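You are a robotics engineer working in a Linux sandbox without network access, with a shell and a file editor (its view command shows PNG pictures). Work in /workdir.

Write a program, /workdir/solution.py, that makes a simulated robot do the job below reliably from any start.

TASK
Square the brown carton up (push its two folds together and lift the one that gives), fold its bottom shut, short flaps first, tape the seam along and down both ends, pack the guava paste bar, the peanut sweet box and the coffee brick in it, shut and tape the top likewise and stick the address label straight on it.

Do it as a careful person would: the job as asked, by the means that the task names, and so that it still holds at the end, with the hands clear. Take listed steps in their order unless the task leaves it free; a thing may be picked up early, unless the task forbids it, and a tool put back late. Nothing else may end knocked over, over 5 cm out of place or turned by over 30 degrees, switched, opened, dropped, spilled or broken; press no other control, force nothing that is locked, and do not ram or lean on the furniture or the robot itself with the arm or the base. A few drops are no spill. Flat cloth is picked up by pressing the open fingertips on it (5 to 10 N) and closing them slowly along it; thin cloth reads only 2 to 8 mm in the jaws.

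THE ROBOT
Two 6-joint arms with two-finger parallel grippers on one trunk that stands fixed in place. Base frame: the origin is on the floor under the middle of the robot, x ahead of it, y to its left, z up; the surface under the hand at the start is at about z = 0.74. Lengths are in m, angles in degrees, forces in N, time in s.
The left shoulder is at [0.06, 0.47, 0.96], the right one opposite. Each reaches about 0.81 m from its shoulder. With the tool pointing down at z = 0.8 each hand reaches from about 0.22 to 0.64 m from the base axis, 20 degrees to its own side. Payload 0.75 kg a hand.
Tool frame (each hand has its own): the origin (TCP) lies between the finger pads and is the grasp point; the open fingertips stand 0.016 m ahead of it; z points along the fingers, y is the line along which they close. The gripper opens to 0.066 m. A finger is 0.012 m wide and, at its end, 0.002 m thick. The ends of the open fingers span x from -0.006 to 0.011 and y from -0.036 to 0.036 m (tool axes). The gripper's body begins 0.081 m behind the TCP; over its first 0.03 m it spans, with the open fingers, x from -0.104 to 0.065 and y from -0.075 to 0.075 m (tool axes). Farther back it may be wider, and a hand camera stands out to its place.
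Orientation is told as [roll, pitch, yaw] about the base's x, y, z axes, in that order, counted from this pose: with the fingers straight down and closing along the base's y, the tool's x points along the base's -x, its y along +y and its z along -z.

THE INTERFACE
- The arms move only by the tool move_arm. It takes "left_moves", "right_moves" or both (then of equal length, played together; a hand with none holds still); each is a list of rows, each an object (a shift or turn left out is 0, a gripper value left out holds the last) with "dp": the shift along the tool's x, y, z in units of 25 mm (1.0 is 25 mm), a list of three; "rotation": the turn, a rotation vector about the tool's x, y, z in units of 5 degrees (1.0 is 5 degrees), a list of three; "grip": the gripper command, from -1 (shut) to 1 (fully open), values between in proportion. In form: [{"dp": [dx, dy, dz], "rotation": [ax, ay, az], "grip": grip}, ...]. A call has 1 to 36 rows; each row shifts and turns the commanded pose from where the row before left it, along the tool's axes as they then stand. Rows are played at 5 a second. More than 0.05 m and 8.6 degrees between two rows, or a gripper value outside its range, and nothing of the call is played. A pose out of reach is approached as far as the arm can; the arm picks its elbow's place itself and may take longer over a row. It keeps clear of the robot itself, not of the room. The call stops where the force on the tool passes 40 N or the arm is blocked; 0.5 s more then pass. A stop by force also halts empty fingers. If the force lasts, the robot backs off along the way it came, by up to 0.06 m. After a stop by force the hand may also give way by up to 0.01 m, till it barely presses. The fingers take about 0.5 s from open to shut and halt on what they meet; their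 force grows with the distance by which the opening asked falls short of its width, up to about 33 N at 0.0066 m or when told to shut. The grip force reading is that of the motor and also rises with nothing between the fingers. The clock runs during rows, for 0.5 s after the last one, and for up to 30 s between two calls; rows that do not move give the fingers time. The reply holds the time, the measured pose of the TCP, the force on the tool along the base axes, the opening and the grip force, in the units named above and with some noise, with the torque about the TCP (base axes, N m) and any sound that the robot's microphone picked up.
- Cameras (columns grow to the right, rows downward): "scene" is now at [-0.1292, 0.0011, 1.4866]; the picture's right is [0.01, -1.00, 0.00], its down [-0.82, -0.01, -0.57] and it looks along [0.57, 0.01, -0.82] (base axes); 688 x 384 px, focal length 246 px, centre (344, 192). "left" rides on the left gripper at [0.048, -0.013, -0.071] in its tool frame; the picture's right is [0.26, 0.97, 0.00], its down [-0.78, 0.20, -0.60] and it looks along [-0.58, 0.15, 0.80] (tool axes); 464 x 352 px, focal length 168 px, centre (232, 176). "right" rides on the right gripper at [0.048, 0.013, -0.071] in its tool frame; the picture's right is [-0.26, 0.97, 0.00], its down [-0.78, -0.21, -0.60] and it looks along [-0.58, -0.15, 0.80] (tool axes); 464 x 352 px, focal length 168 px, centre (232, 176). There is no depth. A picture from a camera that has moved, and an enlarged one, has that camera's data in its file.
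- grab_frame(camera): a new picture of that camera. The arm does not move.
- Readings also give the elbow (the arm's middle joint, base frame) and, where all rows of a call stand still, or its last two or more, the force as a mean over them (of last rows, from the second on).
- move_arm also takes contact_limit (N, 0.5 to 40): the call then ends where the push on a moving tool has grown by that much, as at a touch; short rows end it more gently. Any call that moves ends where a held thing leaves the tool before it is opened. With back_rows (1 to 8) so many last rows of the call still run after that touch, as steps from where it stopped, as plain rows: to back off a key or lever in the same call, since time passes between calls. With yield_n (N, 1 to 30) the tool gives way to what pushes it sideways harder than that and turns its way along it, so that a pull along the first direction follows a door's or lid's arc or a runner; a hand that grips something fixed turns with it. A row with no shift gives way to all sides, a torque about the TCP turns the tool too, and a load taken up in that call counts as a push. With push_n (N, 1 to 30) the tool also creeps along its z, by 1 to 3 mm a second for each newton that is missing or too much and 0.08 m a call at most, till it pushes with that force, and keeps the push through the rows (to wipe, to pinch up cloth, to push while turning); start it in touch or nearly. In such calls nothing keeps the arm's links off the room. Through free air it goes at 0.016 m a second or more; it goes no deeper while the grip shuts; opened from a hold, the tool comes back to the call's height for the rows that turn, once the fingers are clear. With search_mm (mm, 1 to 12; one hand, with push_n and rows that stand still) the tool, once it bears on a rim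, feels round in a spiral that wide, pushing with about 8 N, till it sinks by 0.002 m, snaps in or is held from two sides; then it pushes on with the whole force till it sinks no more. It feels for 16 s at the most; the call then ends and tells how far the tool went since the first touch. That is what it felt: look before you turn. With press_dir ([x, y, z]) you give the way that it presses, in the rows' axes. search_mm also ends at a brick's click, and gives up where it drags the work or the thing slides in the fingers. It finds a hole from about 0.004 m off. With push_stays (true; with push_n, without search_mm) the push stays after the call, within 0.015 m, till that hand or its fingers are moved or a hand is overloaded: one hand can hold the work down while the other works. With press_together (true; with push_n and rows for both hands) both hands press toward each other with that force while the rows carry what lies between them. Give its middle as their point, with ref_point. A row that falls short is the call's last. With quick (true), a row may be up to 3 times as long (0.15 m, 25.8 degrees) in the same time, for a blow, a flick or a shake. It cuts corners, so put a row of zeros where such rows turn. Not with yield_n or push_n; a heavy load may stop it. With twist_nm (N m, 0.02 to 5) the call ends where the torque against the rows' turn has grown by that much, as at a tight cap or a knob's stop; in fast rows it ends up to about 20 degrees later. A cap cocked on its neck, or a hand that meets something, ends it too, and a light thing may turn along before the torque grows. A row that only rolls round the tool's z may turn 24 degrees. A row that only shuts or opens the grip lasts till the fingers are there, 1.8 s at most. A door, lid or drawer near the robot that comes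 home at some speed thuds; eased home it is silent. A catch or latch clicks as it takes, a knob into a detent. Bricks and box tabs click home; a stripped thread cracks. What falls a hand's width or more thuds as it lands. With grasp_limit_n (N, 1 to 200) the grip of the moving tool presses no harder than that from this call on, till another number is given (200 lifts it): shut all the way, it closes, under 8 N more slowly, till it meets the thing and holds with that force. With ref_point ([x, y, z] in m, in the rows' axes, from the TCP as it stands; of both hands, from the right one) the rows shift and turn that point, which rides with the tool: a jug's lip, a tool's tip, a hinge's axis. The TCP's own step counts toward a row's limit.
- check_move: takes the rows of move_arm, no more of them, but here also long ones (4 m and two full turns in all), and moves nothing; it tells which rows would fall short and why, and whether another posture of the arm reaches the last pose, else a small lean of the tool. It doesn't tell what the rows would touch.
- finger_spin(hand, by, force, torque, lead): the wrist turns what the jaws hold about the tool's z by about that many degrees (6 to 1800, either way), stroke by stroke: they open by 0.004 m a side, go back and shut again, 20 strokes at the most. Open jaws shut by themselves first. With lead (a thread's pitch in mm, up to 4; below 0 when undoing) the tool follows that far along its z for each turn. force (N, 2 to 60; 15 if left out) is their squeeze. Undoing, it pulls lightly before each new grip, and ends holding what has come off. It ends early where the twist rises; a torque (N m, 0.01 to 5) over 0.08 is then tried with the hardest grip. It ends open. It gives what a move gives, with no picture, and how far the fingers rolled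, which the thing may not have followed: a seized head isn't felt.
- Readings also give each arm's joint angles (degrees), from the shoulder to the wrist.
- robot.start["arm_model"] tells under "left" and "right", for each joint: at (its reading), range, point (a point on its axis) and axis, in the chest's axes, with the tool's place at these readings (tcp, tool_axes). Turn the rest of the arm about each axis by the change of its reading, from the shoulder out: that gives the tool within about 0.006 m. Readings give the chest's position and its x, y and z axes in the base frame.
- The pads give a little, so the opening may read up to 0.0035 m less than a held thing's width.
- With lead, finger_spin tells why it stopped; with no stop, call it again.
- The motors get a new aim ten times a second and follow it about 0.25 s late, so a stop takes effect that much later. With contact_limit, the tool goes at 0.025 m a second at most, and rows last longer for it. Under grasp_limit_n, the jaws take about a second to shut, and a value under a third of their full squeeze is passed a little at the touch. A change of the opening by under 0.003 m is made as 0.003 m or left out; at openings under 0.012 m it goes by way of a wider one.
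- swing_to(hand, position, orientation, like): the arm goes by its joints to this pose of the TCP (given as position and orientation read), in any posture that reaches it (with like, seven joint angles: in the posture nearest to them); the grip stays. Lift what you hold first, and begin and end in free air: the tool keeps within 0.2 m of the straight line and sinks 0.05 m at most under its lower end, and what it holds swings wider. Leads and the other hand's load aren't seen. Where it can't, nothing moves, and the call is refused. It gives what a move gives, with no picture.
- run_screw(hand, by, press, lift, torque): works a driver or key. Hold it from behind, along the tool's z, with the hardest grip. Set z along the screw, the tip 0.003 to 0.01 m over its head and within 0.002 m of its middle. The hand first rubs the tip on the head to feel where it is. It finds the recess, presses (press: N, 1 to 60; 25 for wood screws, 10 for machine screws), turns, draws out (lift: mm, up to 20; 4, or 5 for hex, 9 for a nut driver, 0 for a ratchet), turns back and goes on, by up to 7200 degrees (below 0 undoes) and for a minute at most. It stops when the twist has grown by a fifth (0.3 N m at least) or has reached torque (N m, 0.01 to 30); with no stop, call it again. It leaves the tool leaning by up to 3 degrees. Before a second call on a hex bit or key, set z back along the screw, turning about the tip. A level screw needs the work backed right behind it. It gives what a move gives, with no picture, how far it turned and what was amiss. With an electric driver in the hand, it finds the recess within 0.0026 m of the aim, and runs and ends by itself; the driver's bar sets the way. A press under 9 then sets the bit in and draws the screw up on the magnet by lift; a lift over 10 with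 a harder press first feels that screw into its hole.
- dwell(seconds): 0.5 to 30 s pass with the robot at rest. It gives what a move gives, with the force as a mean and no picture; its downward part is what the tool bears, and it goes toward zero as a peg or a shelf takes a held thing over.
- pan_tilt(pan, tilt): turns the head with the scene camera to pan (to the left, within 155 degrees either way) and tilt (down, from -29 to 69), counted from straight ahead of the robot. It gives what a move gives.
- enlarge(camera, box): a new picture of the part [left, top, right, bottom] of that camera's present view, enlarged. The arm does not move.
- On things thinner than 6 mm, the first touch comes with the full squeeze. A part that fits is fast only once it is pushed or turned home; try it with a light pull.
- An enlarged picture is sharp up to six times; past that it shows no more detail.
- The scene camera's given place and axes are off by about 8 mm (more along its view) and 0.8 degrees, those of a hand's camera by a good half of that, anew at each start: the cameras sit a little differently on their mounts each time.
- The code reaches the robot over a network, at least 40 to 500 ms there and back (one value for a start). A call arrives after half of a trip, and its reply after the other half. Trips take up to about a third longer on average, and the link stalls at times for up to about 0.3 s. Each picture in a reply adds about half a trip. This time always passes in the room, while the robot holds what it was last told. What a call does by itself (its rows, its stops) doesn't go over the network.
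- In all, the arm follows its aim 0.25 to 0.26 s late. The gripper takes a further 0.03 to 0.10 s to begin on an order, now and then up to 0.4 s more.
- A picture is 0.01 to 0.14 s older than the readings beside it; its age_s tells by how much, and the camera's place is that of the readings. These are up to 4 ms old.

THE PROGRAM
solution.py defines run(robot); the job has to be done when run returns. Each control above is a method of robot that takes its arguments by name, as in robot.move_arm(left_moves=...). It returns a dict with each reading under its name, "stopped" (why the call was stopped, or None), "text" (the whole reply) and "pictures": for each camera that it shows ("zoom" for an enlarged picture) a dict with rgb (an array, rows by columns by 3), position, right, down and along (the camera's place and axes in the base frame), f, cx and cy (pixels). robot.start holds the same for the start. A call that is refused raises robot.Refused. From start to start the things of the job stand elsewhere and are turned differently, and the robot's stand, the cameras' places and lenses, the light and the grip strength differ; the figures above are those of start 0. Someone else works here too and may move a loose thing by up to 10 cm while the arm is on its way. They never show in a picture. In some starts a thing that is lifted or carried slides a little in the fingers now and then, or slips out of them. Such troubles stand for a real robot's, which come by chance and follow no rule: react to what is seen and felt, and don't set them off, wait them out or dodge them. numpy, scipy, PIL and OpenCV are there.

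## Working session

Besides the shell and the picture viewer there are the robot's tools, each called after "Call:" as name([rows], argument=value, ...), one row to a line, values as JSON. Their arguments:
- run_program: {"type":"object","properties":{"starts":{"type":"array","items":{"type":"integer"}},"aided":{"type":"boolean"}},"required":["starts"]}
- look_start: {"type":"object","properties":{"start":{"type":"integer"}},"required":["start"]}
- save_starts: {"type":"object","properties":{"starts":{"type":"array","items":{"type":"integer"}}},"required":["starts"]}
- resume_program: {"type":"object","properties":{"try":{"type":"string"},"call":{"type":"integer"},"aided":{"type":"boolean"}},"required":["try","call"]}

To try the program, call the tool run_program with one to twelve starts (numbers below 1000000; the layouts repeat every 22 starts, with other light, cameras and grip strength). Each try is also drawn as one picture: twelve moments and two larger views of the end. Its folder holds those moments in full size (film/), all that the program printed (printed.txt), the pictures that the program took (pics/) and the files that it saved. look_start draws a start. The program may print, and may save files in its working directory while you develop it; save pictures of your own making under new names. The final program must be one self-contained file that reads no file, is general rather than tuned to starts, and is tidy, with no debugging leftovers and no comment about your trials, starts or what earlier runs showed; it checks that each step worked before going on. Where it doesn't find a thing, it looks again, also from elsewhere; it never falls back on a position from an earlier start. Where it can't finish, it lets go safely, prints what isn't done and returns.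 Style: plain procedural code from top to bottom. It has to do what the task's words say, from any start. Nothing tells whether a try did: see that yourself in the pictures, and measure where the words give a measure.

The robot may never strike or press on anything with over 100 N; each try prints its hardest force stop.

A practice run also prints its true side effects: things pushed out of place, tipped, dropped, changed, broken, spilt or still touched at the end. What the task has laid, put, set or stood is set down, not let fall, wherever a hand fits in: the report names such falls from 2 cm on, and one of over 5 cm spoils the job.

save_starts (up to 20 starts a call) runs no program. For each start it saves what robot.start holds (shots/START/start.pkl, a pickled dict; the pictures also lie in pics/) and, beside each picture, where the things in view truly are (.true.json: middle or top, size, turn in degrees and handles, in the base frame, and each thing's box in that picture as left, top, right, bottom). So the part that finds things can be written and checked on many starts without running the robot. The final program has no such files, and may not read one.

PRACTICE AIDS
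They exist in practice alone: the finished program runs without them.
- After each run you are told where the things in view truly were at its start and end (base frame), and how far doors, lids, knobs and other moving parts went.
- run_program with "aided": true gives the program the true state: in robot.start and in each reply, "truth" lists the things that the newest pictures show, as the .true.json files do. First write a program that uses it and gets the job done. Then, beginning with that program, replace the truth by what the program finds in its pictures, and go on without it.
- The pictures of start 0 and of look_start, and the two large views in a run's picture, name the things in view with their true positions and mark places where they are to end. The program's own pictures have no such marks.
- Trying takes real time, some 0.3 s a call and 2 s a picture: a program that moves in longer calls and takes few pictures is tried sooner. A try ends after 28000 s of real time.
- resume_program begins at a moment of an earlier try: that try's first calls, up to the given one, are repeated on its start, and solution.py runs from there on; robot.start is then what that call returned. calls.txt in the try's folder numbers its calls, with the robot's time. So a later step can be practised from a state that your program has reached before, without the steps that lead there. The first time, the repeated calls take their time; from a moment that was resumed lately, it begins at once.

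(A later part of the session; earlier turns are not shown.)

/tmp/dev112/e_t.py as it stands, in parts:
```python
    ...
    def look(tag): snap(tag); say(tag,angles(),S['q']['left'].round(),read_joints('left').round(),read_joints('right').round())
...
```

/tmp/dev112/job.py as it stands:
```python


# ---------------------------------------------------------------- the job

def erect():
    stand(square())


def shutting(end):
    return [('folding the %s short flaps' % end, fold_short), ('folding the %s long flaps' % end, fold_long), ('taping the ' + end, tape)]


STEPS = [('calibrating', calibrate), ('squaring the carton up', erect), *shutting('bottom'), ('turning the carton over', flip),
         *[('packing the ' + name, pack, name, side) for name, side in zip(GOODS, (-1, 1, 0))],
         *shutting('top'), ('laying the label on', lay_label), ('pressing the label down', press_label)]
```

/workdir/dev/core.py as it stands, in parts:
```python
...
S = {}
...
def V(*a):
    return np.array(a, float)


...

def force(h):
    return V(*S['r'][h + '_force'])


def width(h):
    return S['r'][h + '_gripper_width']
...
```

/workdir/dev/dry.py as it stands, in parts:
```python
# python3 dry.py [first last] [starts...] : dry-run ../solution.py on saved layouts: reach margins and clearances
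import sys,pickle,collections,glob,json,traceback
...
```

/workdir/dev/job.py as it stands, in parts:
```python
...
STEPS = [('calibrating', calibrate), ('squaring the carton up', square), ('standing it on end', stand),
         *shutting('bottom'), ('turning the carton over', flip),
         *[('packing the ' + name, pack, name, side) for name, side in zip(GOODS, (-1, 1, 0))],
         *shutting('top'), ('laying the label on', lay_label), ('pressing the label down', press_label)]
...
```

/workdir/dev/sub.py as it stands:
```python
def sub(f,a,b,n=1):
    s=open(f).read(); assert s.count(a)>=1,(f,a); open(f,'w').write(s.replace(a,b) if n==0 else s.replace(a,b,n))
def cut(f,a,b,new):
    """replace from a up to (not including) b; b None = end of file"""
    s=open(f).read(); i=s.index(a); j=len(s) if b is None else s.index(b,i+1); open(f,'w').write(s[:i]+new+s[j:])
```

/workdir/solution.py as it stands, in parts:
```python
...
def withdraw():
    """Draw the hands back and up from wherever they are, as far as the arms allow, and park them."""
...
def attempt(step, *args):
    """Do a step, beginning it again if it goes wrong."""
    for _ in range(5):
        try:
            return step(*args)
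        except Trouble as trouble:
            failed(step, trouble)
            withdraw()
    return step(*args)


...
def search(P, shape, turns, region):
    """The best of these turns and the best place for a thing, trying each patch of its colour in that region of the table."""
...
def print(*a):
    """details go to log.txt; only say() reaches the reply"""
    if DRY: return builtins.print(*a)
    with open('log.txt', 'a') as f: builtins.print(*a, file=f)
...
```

```bash
cd /workdir/dev; cat tape.py pack.py
```

```text
# ---------------------------------------------------------------- taping

ROLLER, HANDLE = V(0.1415, -0.0505, 0), V(-0.047, -0.017, -0.006)
CLEAR = V(55, -18, 115, -50, 55, -10)


def gun_hold(slant):
    """The tool's axes in the gun's, with the fingers at that slant to the handle."""
    return rot(Y, -slant) @ DOWN @ rot(Z, 180)


def gun_pose(roller, yaw, lean):
    """The hand's pose that stands the gun on its roller there, with the handle leaning ahead along the seam."""
    x = rot(along(yaw), -lean) @ -Z
    R = np.stack([x, np.cross(-along(yaw), x), -along(yaw)], 1) @ S['gun'][1].T
    return roller - R @ S['gun'][0], R


def held_gun(*x):
    """The gun's origin and axes in the tool's, when it sits that far from its usual place."""
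    G = turned(V(*x[3:])) @ gun_hold(47).T
    return V(*x[:3]) - G @ HANDLE, G


def note_gun(x):
    origin, G = held_gun(*x)
    S['gun'] = origin + G @ ROLLER, G
    bear('right', 4.5, origin + G @ V(0.02, 0, 0), S['gun'][0])


def holds_gun():
    return holds('right', 0.012, 0.03)


def see_gun():
    """See how the gun sits in the hand."""
    def shape(*x):
        origin, G = held_gun(*x)
        return placed(BAND + GUN, p + R @ origin, R @ G)
    p, R = now('right')
    pictures = [picture('right'), close_up(p - 0.05 * Z, 0.55)]
    x = fit(pictures, shape, np.zeros(6), V(0.005, 0.002, 0.005, 2, 4, 2), trust=100); tell('gun', x * ([1000] * 3 + [1] * 3), shares(pictures, shape(*x))); fitted(pictures, shape(*x))
    require(holds_gun() and shares(pictures, shape(*x))[1] > 0.65, 'the tape gun is not in the hand')
    note_gun(x)
    require(np.linalg.norm(x[:3]) < 0.016 and x[4] > -10, 'the tape gun has slid in the fingers')


def gun_grasp(x, z, slant, point=HANDLE):
    """The hand z over its hold on the lying gun, turned with it as far as the wrist allows."""
    p = V(*x[:2], GUN_LEVEL + z) + rot(Z, x[2]) @ point
    out = heading(p - SHOULDER['right'])
    turn = wrap(x[2] - out)
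    return p, rot(Z, out + (min(turn, -12) if turn < 6 else max(turn, 12))) @ gun_hold(slant)


def roller():
    p, R = now('right')
    return p + R @ S['gun'][0]


def take_gun():
    def over(z):
        return gun_grasp(x, z, slant)
    x = find_gun()
    slant = max(range(20, -21, -10), key=lambda a: min(0, *(margin('right', gun_grasp(x, z, a)) for z in (0, 0.17)))); tell('slant', slant)
    swing('right', over(0.14))
    go('right', over(0.045), grip=0.5, hold=1)
    learn('right')
    x = stays(flat_on(GUN, GUN_LEVEL), x, 0.6, 'right')
    go('right', over(0), speed=0.06)
    grip('right', -1, grasp_limit_n=200); sh('shut','right')
    if not holds_gun():
        grip('right', 0.6)
        raise Trouble('the tape gun is not between the fingers')
    if 'gun place' not in S or np.linalg.norm((x - S.pop('gun left', x))[:2]) > 0.025:
        S['gun place'] = V(max(x[0], 0.395), *x[1:])
    note_gun(np.zeros(6))
    go('right', over(0.17), speed=0.08)
    for squeeze in (16, 200):  # eased for a moment, the grip lets the gun swing down to its rest against the hand
        go('right', over(0.17), grip=-1, grasp_limit_n=squeeze, hold=5); sh('eased','right')
    if abs(wrap(x[2] - S['gun place'][2])) > 25:
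        go('right', over(0.26), speed=0.08)
        glide({'right': joints('right', gun_grasp(S['gun place'], 0.26, 20))})


def lay_gun():
    """Lift the gun clear of the carton and lay it back, nose first; it pivots in the fingers till it lies flat."""
    def over(z):
        return gun_grasp(S['gun place'], z, 28, ROLLER - S['gun'][1].T @ S['gun'][0])
    p, R = now('right')
    go('right', (p + max(TABLE + INVERTED + 0.05 - roller()[2], 0) * Z, R), speed=0.1, push=0 * Z)
    glide({'right': CLEAR})
    glide({'right': joints('right', over(0.2))})
    go('right', over(0.13), speed=0.1)
    learn('right')
    go('right', over(0.015), speed=0.06)
    go('right', over(0.015), push_n=7, press_dir=list(over(0)[1].T @ -Z), hold=10); sh('laid','right')
    bear('right')
    grip('right', 0.6)
    go('right', over(0.04), speed=0.05)
    go('right', over(0.16))


def gun_is_back():
    S['gun left'] = x = find_gun(); tell('gun back', (x - S['gun place']) * (1000, 1000, 1))
    return np.linalg.norm((x - S['gun place'])[:2]) < 0.03 and abs(wrap(x[2] - S['gun place'][2])) < 20


def hold_seam(m, yaw):
    """Press both long flaps shut with the left hand's fingers astride the seam."""
    def fingers(z):
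        return poke(m + 0.07 * along(yaw + 90) + (S['rim'] + z) * Z, yaw - 90, 48)
    swing('left', fingers(0.14), V(0, 0, 0, -90, 0, 90))
    go('left', fingers(0.075), grip=1)
    arrive('left')
    carton_stays()
    go('left', fingers(0.018), speed=0.05, push=-12 * Z)
    go('left', fingers(0.008), speed=0.02, grip=0.3, push=-16 * Z)
    press('left', 20); sh('held','left',a=True)


def find_seam():
    """The middle and turn of the shut carton, put right by the dark line between its flaps where that shows."""
    def darkness(x):
        line = m + x[0] * along(yaw) + (S['rim'] + 0.002) * Z + np.outer(np.linspace(-0.115, 0.03, 50), along(yaw + x[1] + 90))
        left, middle, right = sample(P, light, V(*[line + d * along(yaw) for d in (-0.003, 0, 0.003)]))
        return np.clip(np.minimum(left, right) - middle, 0, 0.4).mean()
    x = confirm(carton(S['rim'], 90, 90, 90), S['carton'], 0.8, trust=40)
    require(x is not None, 'the carton has shifted')
    m, yaw = V(*x[:2], TABLE), x[2]
    P = close_up(m + S['rim'] * Z, 0.4)
    light = np.log(grey(P).astype('f') + 10)
    best = max(((n, turn) for n in np.arange(-0.012, 0.012, 0.0005) for turn in np.arange(-4, 4, 0.4)), key=darkness); tell('seam', V(*best), darkness(best))
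    return (m + best[0] * along(yaw), yaw + best[1]) if darkness(best) > 0.15 else (m, yaw)


def run_tape():
    """Roll a strip up the far wall, along the seam and down the near wall, and cut it there."""
    def at(e, z, lean, n=0.003):
        return gun_pose(m + e * along(yaw + 90) + n * along(yaw) + (rim + 0.002 + z) * Z, yaw, lean)
    def roll(way, push, speed=0.025, **options):
        """Returns whether tape was heard to come off the roll."""
        go('right', [at(*w) for w in way], speed=speed, push=push, **options); rolled(way[-1], m, yaw, rim, S['r'].get('heard'))
        return 'rip' in S['r'].get('heard', '')
    def roll_on(*places):
        for e in places:
            down = list(at(e, 0, 0)[1].T @ -Z)
            any(roll([(e, 0.012, 0)], 2 * t - 12 * Z, 0.035, push_n=newtons, press_dir=down, hold=1) for newtons in (10, 12, 14))
            require(abs(roller()[2] - TABLE - rim - 0.014) < 0.014, 'the roller is not on the carton')
    def make_height():
        S['cmd']['right'] = S['cmd']['right'][0] - lag('right') * Z, S['cmd']['right'][1]
    def anchor(z):
        return poke(m + 0.058 * along(yaw) - 0.02 * t + (rim + z) * Z, -100, 50)
    carton_stays()
    (m, yaw), rim = carton_place(), S['rim']
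    go('right', [at(-0.18, 0.19 - rim, 10, -0.19), at(-0.18, 0.125 - rim, 3, -0.19)], speed=0.12, turn=25)
    learn('right')
    hold_seam(m, yaw)
    m, yaw = find_seam()
    t, end = along(yaw + 90), 0.1355
    see_gun(); rolled((-0.18,0.125-rim,3), m, yaw, rim)
    go('right', [at(-0.18, 0.125 - rim, 3, -0.1), at(-0.17, -0.04, 3), at(-0.155, -0.06, 3, 0)], speed=0.08)
    arrive('right')
    for z in (-0.053, -0.033, -0.012):
        stuck = any(roll([(-end + 0.01, z, 3, -0.001)], newtons * t + 2 * Z, hold=2) for newtons in (5, 7))
        require(stuck or z < -0.05, 'the tape does not stick to the far end')
    roll([(-end + 0.002, 0.01, 3), (-end + 0.006, 0.02, 3)], 0 * t)
    make_height()
    roll([(-end + 0.01, 0.023, 3), (-0.105, 0.022, 0)], 0 * t)
    roll_on(-0.1, -0.08, -0.06, -0.04, -0.02)
    S.update(short=90, near=90, far=90)
    p, R = S['goal']['left']
    go('left', [(p + 0.05 * Z, R), (p + V(0, 0.16, 0.08), R)], push=0 * Z)
    swing('left', back(anchor(0.05), 0.08))
    roll_on(0, 0.02, 0.04, 0.06)
    go('left', anchor(0.03), grip=0.4)
    learn('left')
    go('left', anchor(0.004), speed=0.04, push=-10 * Z)
    press('left', 20)
    roll_on(0.08, 0.095)
    last = 0.111 + lag('right') @ t
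    roll_on(last)
    roll([(last, 0.036, 0)], 1 * t, 0.03)
    roll([(0.135, 0.034, 40), (0.148, 0.022, 56), (0.148, -0.016, 56)], 1 * t, 0.04)
    make_height()
    roll([(0.146, -0.026, 56)], 0 * t)
    for z in (-0.028, -0.05):
        any(roll([(end - 0.005, z, 56)], -newtons * t, hold=1) for newtons in (4, 6.5))
    for lean in (46, 38, 32):
        roll([(end - 0.007, -0.05, lean)], -5 * t, turn=12)
    roll([(end + 0.012, -0.045, 45), (end + 0.015, 0.0, 52), (0.13, 0.035, 55)], 0 * t, 0.05)


def taped():
    """Whether the tape's stronger colour shows against the bare card all along the seam and down the near wall."""
    m, yaw = find_carton()
    t, top = along(yaw + 90), m + (S['rim'] + 0.002) * Z
    P = close_up(top - 0.03 * Z, 0.55); keep('taped',P)
    line = V(*[top + e * t for e in np.linspace(-0.11, 0.11, 12)], *[top + 0.1235 * t - z * Z for z in (0.012, 0.03)])
    strength = cv2.cvtColor(cv2.GaussianBlur(P['rgb'].astype('f') / 255, (0, 0), 1), cv2.COLOR_RGB2HSV)[..., 1]
    left, middle, right = sample(P, strength, V(*[line + d * along(yaw) for d in (-0.045, 0, 0.045)])); tell('tape', middle - np.maximum(left, right))
    return np.all(middle - np.maximum(left, right) > 0.1)


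def tape():
    if holds_gun():
        lay_gun()
    carry(TAPING)
    done = S['near'] == 90 and taped()
    if not done or not gun_is_back():
        take_gun()
        try:
            if not done:
                run_tape()
        finally:
            if holds_gun():
                lay_gun()
        withdraw()
        require(gun_is_back(), 'the tape gun is not back in its place')
        require(taped(), 'the tape is not all along the seam and down both ends')


# ---------------------------------------------------------------- packing

def ware_pose(p, azimuth, lean=0.0, tilt=20):
    """The left hand round a ware whose underside has its middle at p."""
    turn = rot(along(azimuth), lean)
    return p + turn @ (0.035 * Z - 0.002 * along(azimuth)), turn @ aim(azimuth, tilt)


def grasp_for(x):
    """From which end and at what tilt a ware is best taken; None if the arm has no room to spare for any."""
    def spare(azimuth, z):
        pose = ware_pose(V(*x[:2], TABLE + z), azimuth, 0, tilt)
        q = joints('left', pose)
        return min(margin('left', pose), q[2] - 35, abs(q[4]) - 8)
    for tilt in (20, 14, 8, 2, -4):
        room, azimuth = max((min(spare(a, z) for z in (0, 0.03, 0.06, 0.1)), a) for a in (x[2], x[2] + 180))
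        if room > 4:
            return azimuth, tilt


def draw_near(name, x):
    """Press on a ware that lies too far off, and drag it toward the shoulder."""
    def fingers(d, z):
        return poke(top - d * along(out) + z * Z, out, np.interp(way - d, (0, 0.2), (12, 40)))
    top = V(*x[:2], TABLE + GOODS[name][1][2])
    out, way = heading(top - SHOULDER['left']), max(np.linalg.norm((top - SHOULDER['left'])[:2]) - 0.52, 0.03)
    down = {'push_n': 5, 'press_dir': list(fingers(0, 0)[1].T @ -Z)}
    swing('left', fingers(0.03, 0.08))
    go('left', fingers(0, 0.025), grip=0)
    stays(ware(name), x, 0.4, 'left')
    learn('left')
    go('left', fingers(0, 0.004), speed=0.03, hold=5, **down); sh('on','left')
    go('left', fingers(way, 0.004), speed=0.05, **down); sh('drawn','left')
    go('left', fingers(way, 0.1))
    learn('left')
    park('left')


def holds_ware():
    return holds('left', 0.03, 0.062)


def pick(name):
    def over(z):
        return ware_pose(V(*x[:2], TABLE + z), azimuth + wrap(x[2] - azimuth, 180), 0, tilt)
    x = find_ware(name)
    if not grasp_for(x):
        draw_near(name, x)
        x = find_ware(name)
    require(grasp_for(x), 'the %s is out of reach' % name)
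    azimuth, tilt = grasp_for(x); tell('grasp', grasp_for(x))
    swing('left', over(0.13))
    go('left', over(0.065), grip=1)
    go('left', over(0.048), speed=0.05, hold=1)
    learn('left')
    x = stays(ware(name), x, 0.6, 'left')
    go('left', over(0.036), speed=0.03, hold=1)
    arrive('left', within=0.002); sh('over','left')
    go('left', over(0), speed=0.05)
    grip('left', -1, grasp_limit_n=14); sh('shut','left')
    if not holds_ware():
        grip('left', 1)
        raise Trouble('the %s is not between the fingers' % name)
    S['taken']['left'], S['picked'] = (over(0), S['q']['left']), name
    bear('left', GOODS[name][2])
    go('left', over(0.08), speed=0.1)
    shift('left', 0.3 * (V(0.4, 0.35, TABLE) - V(*x[:2], TABLE)) + 0.14 * Z)


def slid(name):
    """How far the held ware has slid ahead through the fingers."""
    def shape(ahead, up, pitch):
        return placed([(colour, block(-size / 2, size / 2) + V(ahead, 0, up))], p, R @ aim(0, 20).T @ rot(Y, pitch))
    (p, R), (colour, size, _) = now('left'), GOODS[name]
    pictures = [picture('left'), close_up(p, 0.45)]; keep('entry',pictures[0]); keep('entry2',pictures[1])
    fits = [fit(pictures, shape, V(pitch / 2000, size[2] / 2 - 0.035, pitch), V(0.005, 0.004, 5), trust=20) for pitch in (0, -60, 60)]
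    scores = V(1.1, 1, 1) * [sum(support(P, shape(*x)) for P in pictures) for x in fits]; tell('seat', *[x * (1000, 1000, 1) for x in fits], scores // 100)
    return fits[scores.argmax()][0]


def place(name, side):
    """Lay the held ware across the carton's floor: at its left end (1), its right end (-1) or in the middle (0)."""
    def at(n, e, z, lean):
        return ware_pose(m + n * along(yaw) + e * along(yaw + 90) + (0.0075 + z) * Z, yaw, lean)
    m, yaw = carton_place()
    swing('left', at(0, 0.21, 0.23, -10))
    wait(0.5)
    require(holds_ware(), 'the %s has slipped out' % name)
    ahead = slid(name)
    if abs(ahead) > 0.018:
        put_back('left', np.sign(ahead))
        raise Trouble('the %s has slid in the fingers' % name)
    go('left', at(0, 0.03, 0.215, -10))
    go('left', at(0, 0.03, 0.195, -10), speed=0.05)
    learn('left')
    carton_stays()
    require(holds_ware(), 'the %s has slipped out' % name)
    go('left', [at(0, 0.02, 0.165, -8), at(0.02, 0.015, 0.125, -5), at(0.02, 0.01, 0.08, 0), at(0.006, 0.02 * side, 0.055, 10 * side)], speed=0.08)
    go('left', [at(0.006, 0.06 * side, 0.03, 22 * side), at(0.01, 0.089 * side, 0.012 * abs(side), 25 * side)], speed=0.05, hold=1); sh('down','left')
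    bear('left')
    grip('left', 1)
    go('left', [at(0.012, 0.075 * side, 0.04, 22 * side), at(0.016, 0.02 * side, 0.07, 10 * side), at(0.02, 0.01, 0.12, -5), at(0.02, 0.03, 0.21, -10)], speed=0.1)


def packed(name):
    """Whether the left hand's camera sees the ware's colour on the carton's floor. Shaded card passes for a dark orange."""
    (m, yaw), colour = carton_place(), GOODS[name][0]
    floor = V(*[[m + rot(Z, yaw) @ V(n, e, 0.038) for n in np.linspace(-0.05, 0.07, 50)] for e in np.linspace(-0.115, 0.115, 90)])
    swing('left', (m + V(-0.035, 0.05, 0.245), aim(-55, 0)))
    go('left', S['goal']['left'], grip=1, hold=2)
    P = picture('left'); keep('inside',P)
    park('left')
    lit = P['rgb'][..., 0] > 70 if colour == 'orange' else 1
    share = np.mean(sample(P, maps(P)[colour] * lit, floor) > 0); tell('inside', share)
    return share > 0.11


def pack(name, side):
    if holds_ware() and not stands_at(SQUARE_ON):
        put_back('left')
    if not holds_ware():
        carry(SQUARE_ON)
        if S.get('picked') == name and packed(name):
            return
        pick(name)
    place(name, side)
    require(packed(name), 'the %s is not in the carton' % name)
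```

```bash
cd /workdir/dev; cat label.py job.py dbg.py
```

```text
# ---------------------------------------------------------------- the label

PEELING, LAYING = V(0, 0, 0, -90, 0, 90), V(0, 0, 0, 50, 0, 90)


def label_pose(c, yaw, skew, e, z, slant):
    """The right hand's fingertips, e from the near end of a label at c and z over it, when the label slants down from them."""
    point = c + (e - 0.057) * along(yaw) - 0.012 * along(yaw + 90) + z * Z
    return tip(point, rot(Z, yaw) @ rot(Y, slant) @ rot(Z, skew) @ frame(X, Z))


def label_place():
    """The middle and turn that the label is to have: on the carton's right flap, along the seam."""
    m, yaw = carton_place()
    return m - 0.045 * along(yaw) + (UPRIGHT + 0.002) * Z, yaw - 90


def peel_label():
    """Pinch the label's free end and peel it off its feeder."""
    def spare(skew):
        poses = [label_pose(c, x[2], skew, *w) for w in ((-0.03, 0.04, 18), (0.013, 0.006, 18), (0.033, 0.1, 28), (0.033, 0.17, 25))]
        return min(min(margin('right', pose, PEELING), abs(joints('right', pose, PEELING)[4]) - 10) for pose in poses) - 0.2 * abs(skew - 50)
    def at(*w):
        return label_pose(c, x[2], skew, *w)
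    x = find('label', flat_on(LABEL, FEEDER), range(-60, 61, 15), -1, 0.5)
    c = V(*x[:2], FEEDER)
    skew = max(range(25, 76, 5), key=spare); tell('skew', skew, spare(skew))
    swing('right', back(at(0, 0.03, 18), 0.06), PEELING)
    go('right', back(at(0.013, 0.006, 18), 0.05), grip=0.1, speed=0.05)
    arrive('right')
    stays(flat_on(LABEL, FEEDER), x, 0.5)
    go('right', at(0.013, 0.006, 18), speed=0.04, hold=1)
    grip('right', -1, grasp_limit_n=200); sh('shut','right'); snap('pinch',c,0.35)
    S['taken']['right'], S['skew'] = (S['goal']['right'], S['q']['right']), skew
    go('right', [at(*w) for w in ((0.015, 0.02, 22), (0.022, 0.04, 27), (0.033, 0.065, 28), (0.033, 0.1, 28))], speed=0.04)
    go('right', at(0.033, 0.17, 25), speed=0.08); snap('peeled',c+0.1*Z,0.4)
    if confirm(flat_on(LABEL, FEEDER), x, 0.5) is not None:
        del S['taken']['right']
        raise Trouble('the label is still on its feeder')


def label_on_carton():
    """The middle and turn of the label that lies on the carton."""
    find_carton()
    c, yaw = label_place()
    x = confirm(flat_on(LABEL, c[2]), V(*c[:2], yaw), 0.5); x is None or tell('label', (x - V(*c[:2], yaw)) * (1000, 1000, 1)); snap('label',c,0.4)
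    require(x is not None and np.linalg.norm(x[:2] - c[:2]) < 0.04, 'the label is not on the carton')
    require(abs(x[2] - yaw) < 10, 'the label does not lie straight')
    return V(*x[:2], c[2]), x[2]


def lay_label():
    """Set the label's far end on the carton, lower the rest after it, and hold it down while the gluey fingers let go."""
    def at(*w):
        return label_pose(c, yaw, S['skew'], *w)
    def anchor(z):
        return poke(c + 0.02 * along(yaw) + z * Z, yaw - 80, 50)
    if 'right' not in S['taken']:
        carry(LABELLING)
        peel_label()
    find_carton()
    c, yaw = label_place()
    glide({'right': joints('right', at(0.03, 0.13, 25), LAYING)})
    go('right', at(0.03, 0.09, 25), speed=0.05)
    arrive('right'); snap('over',c+0.05*Z,0.4)
    carton_stays()
    for a, slant in ((48, 30), (42, 30), (36, 28), (28, 26), (20, 24), (12, 22), (6, 22)):
        go('right', at(0.114 - 0.1 * np.cos(np.radians(a)), 0.1 * np.sin(np.radians(a)), slant), speed=0.03, hold=1)
    swing('left', back(anchor(0.06), 0.1)); snap('down',c,0.4)
    go('left', anchor(0.03), grip=0)
    learn('left')
    go('left', anchor(0.004), speed=0.04, push=-5 * Z)
    press('left', 8); sh('anchored',*HANDS); snap('anchored',c,0.4)
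    grip('right', -0.4)
    del S['taken']['right']
    go('right', back(S['goal']['right'], 0.04), speed=0.02); sh('off',*HANDS); snap('off',c,0.4)
    shift('right', 0.13 * Z)
    go('left', anchor(0.04), speed=0.05, push=0 * Z)
    withdraw()


def press_label():
    """Dab the label down from end to end."""
    def fingers(e, z):
        return poke(c + e * along(yaw) + z * Z, yaw, 12)
    c, yaw = label_on_carton()
    swing('right', fingers(0.048, 0.1))
    go('right', fingers(0.048, 0.02), grip=0.3)
    arrive('right')
    for e in np.linspace(0.048, -0.048, 8):
        go('right', fingers(e, 0.014), speed=0.05)
        go('right', fingers(e, 0), speed=0.04, push=-7 * Z, hold=2); e>0.04 and sh('dab','right')
        go('right', fingers(e, 0.016), push=0 * Z)
    withdraw()
    label_on_carton()


# ---------------------------------------------------------------- the job

def shutting(end):
    return [('folding the %s short flaps' % end, fold_short), ('folding the %s long flaps' % end, fold_long), ('taping the ' + end, tape)]


STEPS = [('calibrating', calibrate), ('squaring the carton up', square), ('standing it on end', stand),
         *shutting('bottom'), ('turning the carton over', flip),
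         *[('packing the ' + name, pack, name, side) for name, side in zip(GOODS, (-1, 1, 0))],
         *shutting('top'), ('laying the label on', lay_label), ('pressing the label down', press_label)]


def let_go():
    """Put back whatever the hands still hold, and take them out of the way."""
    for needed, action, *args in ((holds_ware(), put_back, 'left'), ('right' in S['taken'], put_back, 'right'),
                                  (holds_gun(), lay_gun), (True, withdraw)):
        if needed:
            with suppress(Trouble, S['robot'].Refused):
                action(*args)


def run(robot):
    begin(robot)
    for k, (what, step, *args) in enumerate(STEPS):
        try:
            attempt(step, *args)
        except (Trouble, robot.Refused) as trouble:
            let_go()
            print('Stopped, because %s. Not done: %s.' % (trouble, ', '.join(name for name, *_ in STEPS[k:])))
            return
    print('The carton is packed, taped and labelled.')
import json
np.set_printoptions(precision=4, suppress=True, linewidth=200)
T = {}
HEARD=[]
def heard():
    h=','.join(HEARD); HEARD.clear(); return h and 'HEARD '+h
def note(r):
    S['calls'] = S.get('calls', -1) + 1
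    if r.get('heard'): HEARD.append(r['heard'])
    for t in r.get('truth', []): T[t['name'].replace('brown carton ', '')] = dict(t, at=S['r']['clock'])
DRY=False
def expect(f):
    if not f(): raise SystemExit('expect')
def said(why):
    if 'reach' in why: print([(k,v) for k,v in S['r'].items() if 'reach' in k])
    print('  stop:', re.sub(r'stopped in |the force on the tool |; the commanded.*| by as much as was asked|\(the readings.*?\)', '', why))
def check_reach(h, pose, q):
    if margin(h, pose, q) < -3 and S.get('warned') != S['r']['clock']: print('  !reach', h, pose[0], q.round()); S['warned'] = S['r']['clock']
def tell(*a): print('  ',*[np.round(x,3) if isinstance(x,(np.ndarray,tuple)) else x for x in a])
def snap(name, p=(0.42, 0.0, 0.85), span=0.8, cam='scene'):
    if DRY: return
    if cam not in S['whole']: picture(cam)
    P = picture(cam) if (span is None or cam!='scene' and span==0.8) else close_up(V(*p), span, cam)
    keep(name, P); return P
def preset(k):
    """calibration of start 4 or 5, for resumed experiments"""
    o,m=CAL[k]
    for h in HANDS: S['offset'][h]=V(*o[h]); adopt(h)
    for c in m: S['mount'][c]=V(*m[c])
    for c in m: picture(c)
CAL={4: ({'left': [0.9154, -0.2947, 0.1355, -1.8893, 1.3519, -1.3371], 'right': [-1.4699, -0.3031, -0.0953, 4.6031, 1.4582, 2.4503]}, {'left': [-0.0002, 0.0022, 0.0013, 0.2342, 0.349, -0.196], 'right': [0.0002, 0.0013, -0.0007, 0.2928, 0.0021, -0.0226], 'scene': [-0.0048, 0.0002, 0.019, 0.4811, -0.6196, -0.0441]}), 5: ({'left': [1.4463, -0.2844, 0.251, -2.6118, 0.3499, 1.3432], 'right': [-1.1647, 0.1252, -0.3412, 4.1278, -0.6461, -2.4669]}, {'left': [-0.0045, -0.0026, -0.007, 0.1322, -0.0987, 0.0588], 'right': [0.0012, -0.0038, -0.0025, 0.2167, -0.1618, -0.024], 'scene': [0.0064, -0.0045, -0.0021, 0.257,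 -0.6133, -0.7371]})}
def plain(v):
    if isinstance(v, dict): return {k: plain(x) for k, x in v.items()}
    if isinstance(v, (list, tuple)): return [plain(x) for x in v]
    return v.tolist() if isinstance(v, (np.ndarray, np.generic)) else v
def keep(name, P, **extra):
    if DRY: return
    S['n'] = S.get('n', 0) + 1
    cv2.imwrite('s%02d_%s.png' % (S['n'], name), P['rgb'][..., ::-1])
    json.dump(plain({k: v for k, v in P.items() if k not in ('rgb','maps')} | {'truth': T, 'extra': extra, 'cal': [S['offset'],S['mount']], 'r': {k: v for k, v in S['r'].items() if k.startswith(('left', 'right', 'clock'))}}), open('s%02d_%s.json' % (S['n'], name), 'w'))
def sh(tag, *hs, a=False):
    t = ' '.join('|%s %s lag %s F%s' % (h[0], ' '.join('%.0f' % (1000*x) for x in now(h)[0]), ','.join('%.0f' % (1000*x) for x in lag(h)), ','.join('%.0f' % x for x in force(h))) + (' w%.1f' % (1000*width(h)) if 0.001 < width(h) < 0.064 else '') for h in hs)
    print('%s %.0fs %s %s %s' % (tag, S['r']['clock'], t, angles() if a else '', heard()))
def angles():
    if not T: return ''
    return ' '.join('%s=%.0f' % (''.join(w[0] for w in k.split()), t['now']) for k, t in sorted(T.items(), key=lambda kv: kv[0].split()[::-1]) if 'now' in t and t['at'] == S['r']['clock'] and abs(t['now']) > 2.5 and abs(t['now']-90) > 1.1 and k not in ('back wall','right wall')) + ''.join(' %s%s %s' % (k[:2], [round(1000*x) for x in T[k].get('top', T[k].get('centre'))], T[k].get('yaw','')) for k in ([k for k in ('inside','brown carton','back wall') if k in T and T[k]['at'] == S['r']['clock']][:1]))

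import builtins, traceback
def print(*a):
    """details go to log.txt; only say() reaches the reply"""
    if DRY: return builtins.print(*a)
    with open('log.txt', 'a') as f: builtins.print(*a, file=f)
def say(*a):
    print(*a)
    if not DRY: builtins.print(*a)
def seen(P, shape, guess, x, camera, visible, coloured, spilt, trust=0):
    parts = shape(*x); name = parts[-1][0].replace(' ','') + str(len(parts)); im = P['rgb'].copy()
    print('   %s %s %s %s moved %s vis %.2f col %.2f spilt %.2f' % ('seen stays' if trust else 'seen', name, camera, np.round(x * (1000, 1000, 1, 1)[:len(x)]).astype(int), np.round((x - guess) * (1000, 1000, 1, 1)[:len(x)]).astype(int), visible, coloured, spilt))
    if coloured < 0.9 or visible < 0.5 or trust and camera in HANDS:
        keep(('poor_' if coloured < 0.9 or visible < 0.5 else 'stays_') + name, P, guess=guess, x=x, outline=[[c, p] for c, p in parts])
def where(e):
    return ' '.join('%s:%d' % (f.name, f.lineno) for f in traceback.extract_tb(e.__traceback__) if f.name not in ('attempt', 'play', 'move', 'go', 'require', 'run', 'main', 'do_steps'))
def failed(step, trouble):
    say('TROUBLE #%d %.0fs %s | %s' % (S['calls'], S['r']['clock'], str(trouble)[:150], where(trouble))); sh('at', *HANDS); snap('trouble')
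    S['troubles'] = S.get('troubles', 0) + 1
    if S['troubles'] >= GIVE_UP and 'moved while' not in str(trouble): raise SystemExit('trouble')
GIVE_UP = 12
def calibrated(sightings):
    print('sightings', len(sightings), 'CAL', plain([{k: v.round(4) for k, v in S[n].items()} for n in ('offset', 'mount')]))
def fitted(pictures, parts):
    if DRY: return
    for P in pictures:
        im=P['rgb'].copy()
        for m in paint(P, parts).values(): cv2.drawContours(im, cv2.findContours(m, cv2.RETR_LIST, cv2.CHAIN_APPROX_NONE)[0], -1, (0, 255, 0), 1)
        keep('fit', {**P, 'rgb': im})
def rolled(w, m, yaw, rim, h=None):
    if DRY: return
    B = np.stack([along(yaw + 90), along(yaw), Z], 1); p, R = now('right'); f = lambda v: ','.join('%.0f' % x for x in v)
    print('   roll %.0f,%.0f,%.0f at %s F %s w%.1f %s' % (1000 * w[0], 1000 * w[1], w[2], f(1000 * (p + R @ S['gun'][0] - m - (rim + 0.002) * Z) @ B), f(force('right') @ B), 1000 * width('right'), heard()))
def do_steps(first, last=99):
    for k, (what, step, *args) in list(enumerate(STEPS))[first:last + 1]:
        print('STEP %d #%d %.0fs %s %s' % (k, S['calls'], S['r']['clock'], what, plain([S[k] for k in ('carton','rim','short','near','far','gun place') if k in S]))); S['step'] = k
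        attempt(step, *args)
    say('ALL DONE %.0fs' % S['r']['clock'])
def recall(run):
    """calibration from an earlier run's log, for resumed experiments"""
    CAL['x'] = eval(run); preset('x')
def run(robot):
    begin(robot)
    try: main(robot)
    except BaseException as e:
        say('ABORT step', S.get('step'), repr(e), '' if isinstance(e, SystemExit) else where(e))
def gun_truth():
    for cam in ('scene','right','left'):
        take(S['robot'].grab_frame(camera=cam)); t=T.get('red tape gun')
        if t and t['at']==S['r']['clock']: break
    else: print('  gun unseen')
    c=V(*t['centre'])
    if t['tilt']<2: return c, rot(Z,t['yaw'])
    G0=now('right')[1]@S['gun'][1]
    def res(v):
        G=Rot.from_rotvec(v).as_matrix()@G0
        return np.r_[(G@V(-0.0954,-0.0173,0)-(V(*t['handles'][0])-c))/0.001,(np.degrees(np.arccos(G[2,2]))-t['tilt'])/0.5,(np.degrees(v)@G0[:,0])/0.3]
    return c, Rot.from_rotvec(least_squares(res,np.zeros(3)).x).as_matrix()@G0
def box_now():
    t=T['brown carton']; ts=[T[k] for k in ('left wall','right wall','back wall') if k in T]
    if T['left wall']['at']==T.get('right wall',{'at':0})['at']>t['at']:
        a=[T[k] for k in ('left wall','right wall')]; m=(V(*a[0]['centre'])+V(*a[1]['centre']))/2; return V(m[0],m[1],TABLE), wrap(heading(V(*a[0]['centre'])-m)-90-45,180)+45
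    o=max(ts,key=lambda v:v['at']); yaw=wrap(t['yaw']+90-45,180)+45; c=V(*t['centre']); n=along(yaw)*np.sign((V(*o['centre'])-c)@along(yaw))
    return V(*(c+0.0867*n)[:2],TABLE), yaw
def gs(w,m,yaw,rim,h0=None):
    r0=S['r']; gs1(w,m,yaw,rim); S['r']={**S['r'],'heard':r0.get('heard','')}
def gs1(w,m,yaw,rim):
    """true roller in the box's axes; twist of the gun in the grip about its own handle, pivot and roller axes"""
    h=heard(); c,G=gun_truth(); mt,yt=box_now(); B=np.stack([along(yaw+90),along(yaw),Z],1); p,R=now('right'); f=lambda v:','.join('%.0f'%x for x in v)
    r=(c+G@ROLLER-mt-(rim+0.002)*Z)@np.stack([along(yt+90),along(yt),Z],1)
    print('   roll %.0f,%.0f,%.0f fk %s true %s psi%.0f axis %s twist %s F %s w%.1f box %s %s'%(1000*w[0],1000*w[1],w[2],f(1000*(p+R@S['gun'][0]-m-(rim+0.002)*Z)@B),f(1000*r),np.degrees(np.arctan2(-G[:,0]@B[:,0],-G[2,0])),f(np.degrees(V(G[:,2]@along(yt+90),G[2,2]))),f(rotvec(S['gun'][1].T@R.T@G)),f(force('right')@B),1000*width('right'),f([*(1000*(mt-m)@B)[:2],yt-yaw]),h))
def views(tag,m,yaw,rim):
    if DRY: return
    c,G=gun_truth(); box=box_now(); p,R=now('right'); ex=dict(gun=[c,G],box=box,seen=[m,yaw],hand=[p,R],held=S['gun'],rim=rim)
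    keep(tag+'_scene',close_up(m+(rim+0.04)*Z-0.06*along(yaw+90),0.5),**ex)
    for h in HANDS: keep(tag+'_'+h,picture(h),**ex)
```

View /workdir/start0/pics/000_scene.png

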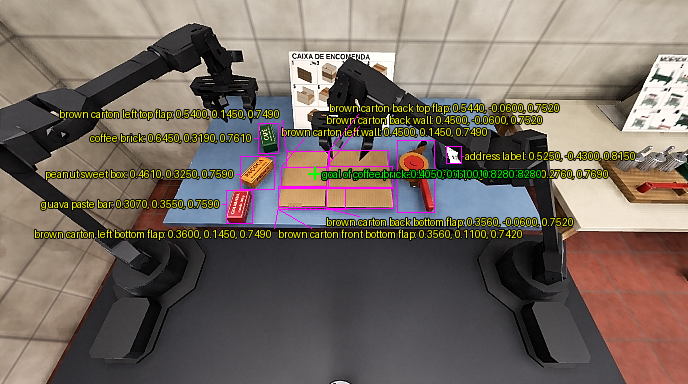

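```bash
cd /workdir/dev; ls ../runs | tail -15; ls ../runs/137_start58 | head -80; for s in 45 57 60; do echo == $s; grep -n -B14 -A2 "TROUBLE" ../runs/137_start$s/log.txt | head -34 | cut -c1-190; done
```

```text
134_start50
135_start50
136_start50
137_start44
137_start45
137_start47
137_start51
137_start54
137_start55
137_start56
137_start57
137_start58
137_start59
137_start60
137_start61
calls.txt
film
film.png
log.txt
pics
printed.txt
s01_table.json
s01_table.png
s02_stand.json
s02_stand.png
s03_stays_red3.json
s03_stays_red3.png
s04_fit.json
s04_fit.png
s05_fit.json
s05_fit.png
s06_taped.json
s06_taped.png
s07_caged.json
s07_caged.png
s08_flipped.json
s08_flipped.png
s09_stays_red1.json
s09_stays_red1.png
s10_entry.json
s10_entry.png
s11_entry2.json
s11_entry2.png
s12_inside.json
s12_inside.png
s13_stays_orange1.json
s13_stays_orange1.png
s14_entry.json
s14_entry.png
s15_entry2.json
s15_entry2.png
s16_inside.json
s16_inside.png
s17_stays_green1.json
s17_stays_green1.png
s18_entry.json
s18_entry.png
s19_entry2.json
s19_entry2.png
s20_inside.json
s20_inside.png
s21_stays_red3.json
s21_stays_red3.png
s22_fit.json
s22_fit.png
s23_fit.json
s23_fit.png
s24_taped.json
s24_taped.png
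s25_trouble.json
s25_trouble.png
s26_taped.json
s26_taped.png
s27_stays_red3.json
s27_stays_red3.png
s28_poor_brown5.json
s28_poor_brown5.png
s29_fit.json
s29_fit.png
s30_fit.json
s30_fit.png
s31_trouble.json
s31_trouble.png
s32_taped.json
s32_taped.png
s33_stays_red3.json
s33_stays_red3.png
s34_poor_brown5.json
s34_poor_brown5.png
s35_fit.json
s35_fit.png
s36_fit.json
s36_fit.png
s37_taped.json
s37_taped.png
== 45
17-slid 73s |l 499 167 764 lag -8,1,4 F1,-3,5 |r 497 -150 770 lag -6,0,-1 F-6,-7,7  in[463, 78, 828] -92.0 
18-   seen brown1 scene [501  86   0  -7] moved [17  2  0 -9] vis 0.98 col 0.98 spilt 0.00
19-   seen brown1 scene [501  85   0  -4] moved [0 0 0 3] vis 0.97 col 0.98 spilt 0.00
20-   room [ 0.501  0.085  0.265 -3.756] [0.005 0.017] [0.501 0.085 0.265] [0.005 0.017]
21-   seen stays brown1 scene [501  85   0  -4] moved [0 0 0 0] vis 0.97 col 0.98 spilt 0.00
22-table 93s |l 503 226 755 lag -2,-0,6 F-2,2,11 |r 526 -214 765 lag 2,-0,6 F-0,-0,6  
23-squeezed 96s |l 503 221 756 lag -3,-5,3 F7,18,6 |r 532 -200 766 lag -3,-4,5 F-4,-21,7  in[460, 88, 829] -91.0 
24-   7 421 0 6.1 [-2.706 -4.647  3.424] [-4.262 -2.935  7.971]
25-   14 421 2 12.6 [-2.606 -4.646  3.423] [-1.745 -1.722  9.391]
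26-   24 421 8 22.5 [-2.503 -4.742  3.52 ] [-7.06   4.673  4.987]
27-   30 421 13 27.6 [-5.915 -8.855  2.67 ] [-7.701  4.255  5.008]
28-   36 421 24 35.1 [ -6.623 -10.018   2.566] [-6.373  1.86   2.881]
29-   41 421 32 41.3 [ -8.839 -17.512   3.724] [-8.932  2.673  0.361]
30-  stop: row 2 (right hand): passed its limit at 40 N 
31:TROUBLE #87 105s a move was cut short (stopped in row 2 (right hand): the force on the tool passed its limit at 40 N (the readings are from after the stop)) | square:894 open_up:860
32-at 105s |l 488 205 761 lag 0,0,0 F-2,3,0 |r 499 -147 871 lag 0,0,0 F2,-0,1  
33-   seen brown1 scene [487 106  -2   5] moved [16  2 -2  3] vis 0.97 col 0.98 spilt 0.00
--
92-fold75 f12 282s |l 402 -2 963 lag 10,6,-5 F2,-2,7 |r 386 -66 958 lag -0,1,0 F1,2,6 bbf=75 fbf=78 ftf=3 lw=91 in[394, -36, 921] -30.0 
93-fold90 289s |l 413 3 944 lag -1,1,-3 F-4,2,10 |r 384 -66 944 lag 2,1,-3 F-1,-1,14 lw=91 in[396, -34, 921] -30.0 
94-longs 300s   in[396, -33, 921] -30.0 
95-STEP 5 #219 300s taping the bottom [[0.39799315147231484, -0.03035442756123715, 60.77629098248118], 0.187, 80, 52, 52]
96-   seen brown5 scene [395 -28  61] moved [-3  2  0] vis 0.93 col 0.99 spilt 0.02
97-   seen stays brown5 scene [395 -28  61] moved [0 0 0] vis 0.93 col 0.99 spilt 0.02
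98-carried 311s |l 339 81 829 lag 1,-1,1 F-4,6,3 |r 474 -160 832 lag 0,1,0 F-8,-3,1 bbf=52 lbf=88 rbf=88 in[404, -41, 921] -30.0 
99-   seen brown5 scene [404 -36  61] moved [-6  4 -2] vis 0.93 col 0.98 spilt 0.02
100-   seen red3 scene [ 500 -321    2] moved [-1  3  2] vis 0.99 col 0.96 spilt 0.05
101-   seen red3 scene [ 500 -321    2] moved [0 0 0] vis 0.99 col 0.95 spilt 0.05
102-   slant 20
103-   seen stays red3 right [ 500 -323    2] moved [ 0 -2  0] vis 1.00 col 0.95 spilt 0.00
104-shut 329s |r 453 -342 762 lag 1,0,1 F-1,-0,4 w21.8  
105-  stop: row 6 (right hand): the held thing left the tool
106:TROUBLE #243 331s a move was cut short (stopped in row 6 (right hand): the held thing left the tool) | tape:1336 take_gun:1203
107-at 331s |l 388 528 1099 lag -2,-0,-1 F-1,-1,-0 |r 457 -342 854 lag 0,0,0 F-0,1,0  
== 57
18-   seen brown1 scene [454 115   4  -1] moved [12 -1  4 -3] vis 0.98 col 0.99 spilt 0.00
19-   seen brown1 scene [454 115   4   1] moved [0 0 0 2] vis 0.98 col 0.99 spilt 0.00
20-   room [0.454 0.115 4.414 1.174] [0.039 0.007] [0.454 0.115 4.414] [0.039 0.007]
21-   seen stays brown1 scene [454 115   4   1] moved [0 0 0 0] vis 0.98 col 0.99 spilt 0.00
22-table 101s |l 444 256 759 lag -1,-1,2 F4,-3,3 |r 503 -181 768 lag -0,-1,3 F2,2,8  
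23-squeezed 105s |l 443 250 760 lag 0,-4,0 F-1,18,6 |r 504 -168 768 lag -3,-3,3 F-10,-26,14  in[398, 119, 829] -86.0 
24-   7 421 1 5.0 [ 0.098 -3.435  0.147] [-2.651 -2.226  9.641]
25-   14 421 2 12.3 [ 0.1   -3.464  0.144] [-1.069 -0.663  9.197]
26-   24 421 8 21.8 [ 0.095 -3.172  0.054] [-6.96   5.839  5.523]
27-   30 421 16 28.8 [-1.735 -6.595 -0.234] [-3.967  3.126  4.231]
28-   36 421 24 34.6 [-3.155 -9.002 -0.581] [-6.39  2.83  1.73]
29-   41 421 42 44.3 [-3.351 -8.598  0.483] [-5.305  0.898 -1.548]
30-   46 421 52 50.5 [ -5.949 -12.572   0.703] [-7.629  1.872 -3.295]
31-  stop: row 2 (right hand): passed its limit at 40 N 
32:TROUBLE #88 116s a move was cut short (stopped in row 2 (right hand): the force on the tool passed its limit at 40 N (the readings are from after the stop)) | square:894 open_up:860
33-at 116s |l 445 218 772 lag 0,0,0 F1,1,-1 |r 467 -120 884 lag 0,0,0 F-5,-5,0  
34-   seen brown1 scene [445 124   0   9] moved [11  1  0  7] vis 0.97 col 0.99 spilt 0.00
== 60
16-onflat 84s |l 416 213 766 lag -1,0,2 F2,-2,4 |r 496 -95 771 lag -4,-0,-3 F1,1,6  in[398, 125, 828] -75.0 
17-slid 87s |l 424 215 766 lag -6,-1,3 F-7,3,8 |r 480 -98 771 lag -9,-1,-2 F4,-0,9  in[401, 127, 828] -78.0 
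18-   seen brown1 scene [449 133  10  -2] moved [27 -2 -5 -4] vis 0.97 col 0.99 spilt 0.00
19-   seen brown1 scene [449 133   9  -3] moved [ 0  0  0 -1] vis 0.97 col 0.99 spilt 0.00
20-   room [ 0.449  0.133  9.353 -2.987] [0.039 0.007] [0.449 0.133 9.353] [0.039 0.007]
21-   seen stays brown1 scene [449 133   9  -3] moved [0 0 0 0] vis 0.97 col 0.99 spilt 0.00
22-table 109s |l 427 271 757 lag -1,1,4 F4,-3,4 |r 522 -161 766 lag 1,3,5 F0,-0,7  
23-squeezed 113s |l 427 264 758 lag 1,-2,2 F2,15,4 |r 525 -144 768 lag -4,-4,3 F-4,-21,7  in[404, 133, 829] -80.0 
24-   7 419 1 6.1 [ 0.988 -1.787  1.671] [-3.653 -3.343  5.421]
25-   14 419 2 12.6 [ 1.087 -1.781  1.671] [-2.617 -1.011  7.512]
26-   24 419 7 22.4 [ 1.186 -1.781  1.671] [-8.321  4.323  2.752]
27-   30 419 12 27.8 [ 0.344 -6.684  1.68 ] [-7.781  3.505  1.631]
28-   36 419 24 35.8 [-3.261 -6.979  1.086] [-7.661  1.81  -0.382]
29-  stop: row 3 (right hand): passed its limit at 40 N 
30:TROUBLE #86 122s a move was cut short (stopped in row 3 (right hand): the force on the tool passed its limit at 40 N (the readings are from after the stop)) | square:894 open_up:860
31-at 122s |l 431 238 764 lag 0,0,0 F0,1,-0 |r 487 -109 872 lag 0,0,0 F-1,-3,2  
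32-   seen brown1 scene [437 145   7   6] moved [25 -1 -8  4] vis 0.97 col 0.99 spilt 0.00
```

```bash
cd /workdir/dev; cat > final.py <<'EOF'
"""parts -> tidy ../solution.py (dev hooks stripped)"""
import re, ast, sys, builtins, symtable
PARTS='core cam see cal things sq turn flap tape pack label job'.split()
HOOK=r"(?:sh|snap|tell|seen|keep|rolled|fitted|calibrated)"
HEAD='''"""Square a flat carton up, shut and tape its bottom, pack three wares in it, shut and tape its top, and label it.

Lengths are in metres, angles in degrees and forces in newtons, all in the robot's base frame unless told otherwise.
A pose is a pair (position, axes). S holds what is known about the arms and the state of the work.
Each step checks its result and raises Trouble if it failed; it is then begun again from a fresh look.
"""
'''
out=[]
for line in ''.join(open(p+'.py').read() for p in PARTS).split('\n'):
    if re.match(r"\s*(note|said|check_reach|failed)\(", line): continue
    m=re.search(r"; (?:e>0.04 and |x is None or )?"+HOOK+r"\(", line)
    if m: line=line[:m.start()]
    out.append(line)
src=HEAD+'\n'.join(out)
src=src.replace("        except Trouble as trouble:\n            withdraw()","        except Trouble:\n            withdraw()")
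open('../solution.py','w').write(src)
# scan: undefined globals, unused globals, leftovers
tree=ast.parse(src); top=symtable.symtable(src,'s','exec')
defined={s.get_name() for s in top.get_symbols() if s.is_assigned() or s.is_imported() or s.is_namespace()}
used=set()
def walk(t):
    for s in t.get_symbols():
        if s.is_referenced() and (t is top or s.is_global()): used.add(s.get_name())
        if t is not top and t.get_type()=='function' and s.is_local() and not s.is_referenced() and not s.get_name().startswith(('_','.')):
            def free(t2,n): return any(n in c.get_identifiers() and c.lookup(n).is_free() for c in t2.get_children())
            if not free(t,s.get_name()): print('unused local',t.get_name(),s.get_name())
    for c in t.get_children(): walk(c)
walk(top)
print('undefined',sorted(used-defined-set(dir(builtins)))); print('unused',sorted(defined-used))
print('semicolons',[i+1 for i,l in enumerate(src.split('\n')) if '; ' in l and '"""' not in l and '#' not in l])
print(len(src.split('\n')),'lines, longest',max(map(len,src.split('\n'))))
EOF
python3 final.py; python3 -m py_compile ../solution.py; grep -n "truth\|open(\|print(" ../solution.py
```

```text
unused local commands i
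unused local play grips
unused local move hold
unused local move k
unused local glide rows
unused local glide q
unused local colours hidden
unused local drum x
unused local drum y
unused local drum radius
unused local placed p
unused local placed R
unused local search region
unused local misses errors
unused local misses plane
unused local calibrate q
unused local tube up
unused local hands x
unused local hands z
unused local hands reach
unused local hands point
unused local hands up
unused local clamped way
unused local drawn_back d
unused local hands e
unused local hands z
unused local way angles
unused local astride inset
unused local astride middle
unused local hands angle
unused local hands out
unused local darkness line
unused local taped t
unused local taped line
unused local slid pictures
unused local packed yaw
unused local packed e
unused local run what
undefined []
unused ['force', 'pack', 'run']
semicolons [5]
1606 lines, longest 163
567:def same_print(A, B):
623:            pair = same_print(reference, P)
1603:            print('Stopped, because %s. Not done: %s.' % (trouble, ', '.join(name for name, *_ in STEPS[k:])))
1605:    print('The carton is packed, taped and labelled.')
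```

```bash
cd /workdir/dev; python3 - <<'EOF'
from sub import *
sub('core.py','''def force(h):
    return V(*S['r'][h + '_force'])


''','')
open('dbg.py','a').write("def force(h): return V(*S['r'][h + '_force'])\n")
s=open('final.py').read()
i=s.index('# scan:'); j=s.index("print('semicolons'")
s=s[:i]+'''# scan: unused names
tree=ast.parse(src)
loads=lambda n:{x.id for x in ast.walk(n) if isinstance(x,ast.Name) and isinstance(x.ctx,ast.Load)}
stores=lambda n:{x.id for x in ast.walk(n) if isinstance(x,ast.Name) and isinstance(x.ctx,ast.Store)}|{x.arg for x in ast.walk(n) if isinstance(x,ast.arg)}|{x.name for x in ast.walk(n) if isinstance(x,(ast.FunctionDef,ast.ClassDef,ast.ExceptHandler)) and x.name}|{(a.asname or a.name) for x in ast.walk(n) if isinstance(x,(ast.Import,ast.ImportFrom)) for a in x.names}
tops=set()
for n in tree.body: tops|={n.name} if isinstance(n,(ast.FunctionDef,ast.ClassDef)) else stores(n)
print('unused', sorted(tops-loads(tree)))
for n in tree.body:
    if isinstance(n,ast.FunctionDef):
        u=stores(n)-loads(n)-{n.name,'_'}; m=loads(n)-stores(n)-tops-set(dir(builtins))
        if u or m: print(n.name,'unused',u,'undefined',m)
'''+s[j:]
open('final.py','w').write(s)
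EOF
python3 final.py; python3 -m py_compile ../solution.py; mkdir -p old/f138; cp ../solution.py old/f138/
```

```text
unused ['run']
run unused {'what'} undefined set()
semicolons [5]
1602 lines, longest 163
```

```bash
cd /workdir/dev; python3 - <<'EOF'
from sub import *
sub('job.py',"for k, (what, step, *args) in enumerate(STEPS):","for k, (_, step, *args) in enumerate(STEPS):")
EOF
python3 final.py; python3 -m py_compile ../solution.py; cp ../solution.py old/f138/; sed -n 1,30p ../solution.py
```

```text
unused ['run']
semicolons [5]
1602 lines, longest 163
"""Square a flat carton up, shut and tape its bottom, pack three wares in it, shut and tape its top, and label it.

Lengths are in metres, angles in degrees and forces in newtons, all in the robot's base frame unless told otherwise.
A pose is a pair (position, axes). S holds what is known about the arms and the state of the work.
Each step checks its result and raises Trouble if it failed; it is then begun again from a fresh look.
"""
import re
from contextlib import suppress
import numpy as np
import cv2
from scipy.optimize import least_squares, minimize
from scipy.spatial.transform import Rotation as Rot

X, Y, Z = np.eye(3)
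DOWN = np.diag([-1.0, 1.0, -1.0])
HANDS = ('left', 'right')
SIDE = {'left': 1, 'right': -1}
SHOULDER = {'left': np.array([0.06, 0.47, 0.96]), 'right': np.array([0.06, -0.47, 0.96])}
TABLE = 0.74
TIP = 0.0155
STIFFNESS = np.array([78.0, 750.0, 700.0, 33.0, 110.0, 8.0])
SENSE = {'left': np.array([-1, 1, 1, -1, 1, -1]), 'right': np.ones(6)}
PARK = (-10, -15, 100, 0, 80, 0)
S = {}


class Trouble(Exception):
    """A step could not be done."""
```

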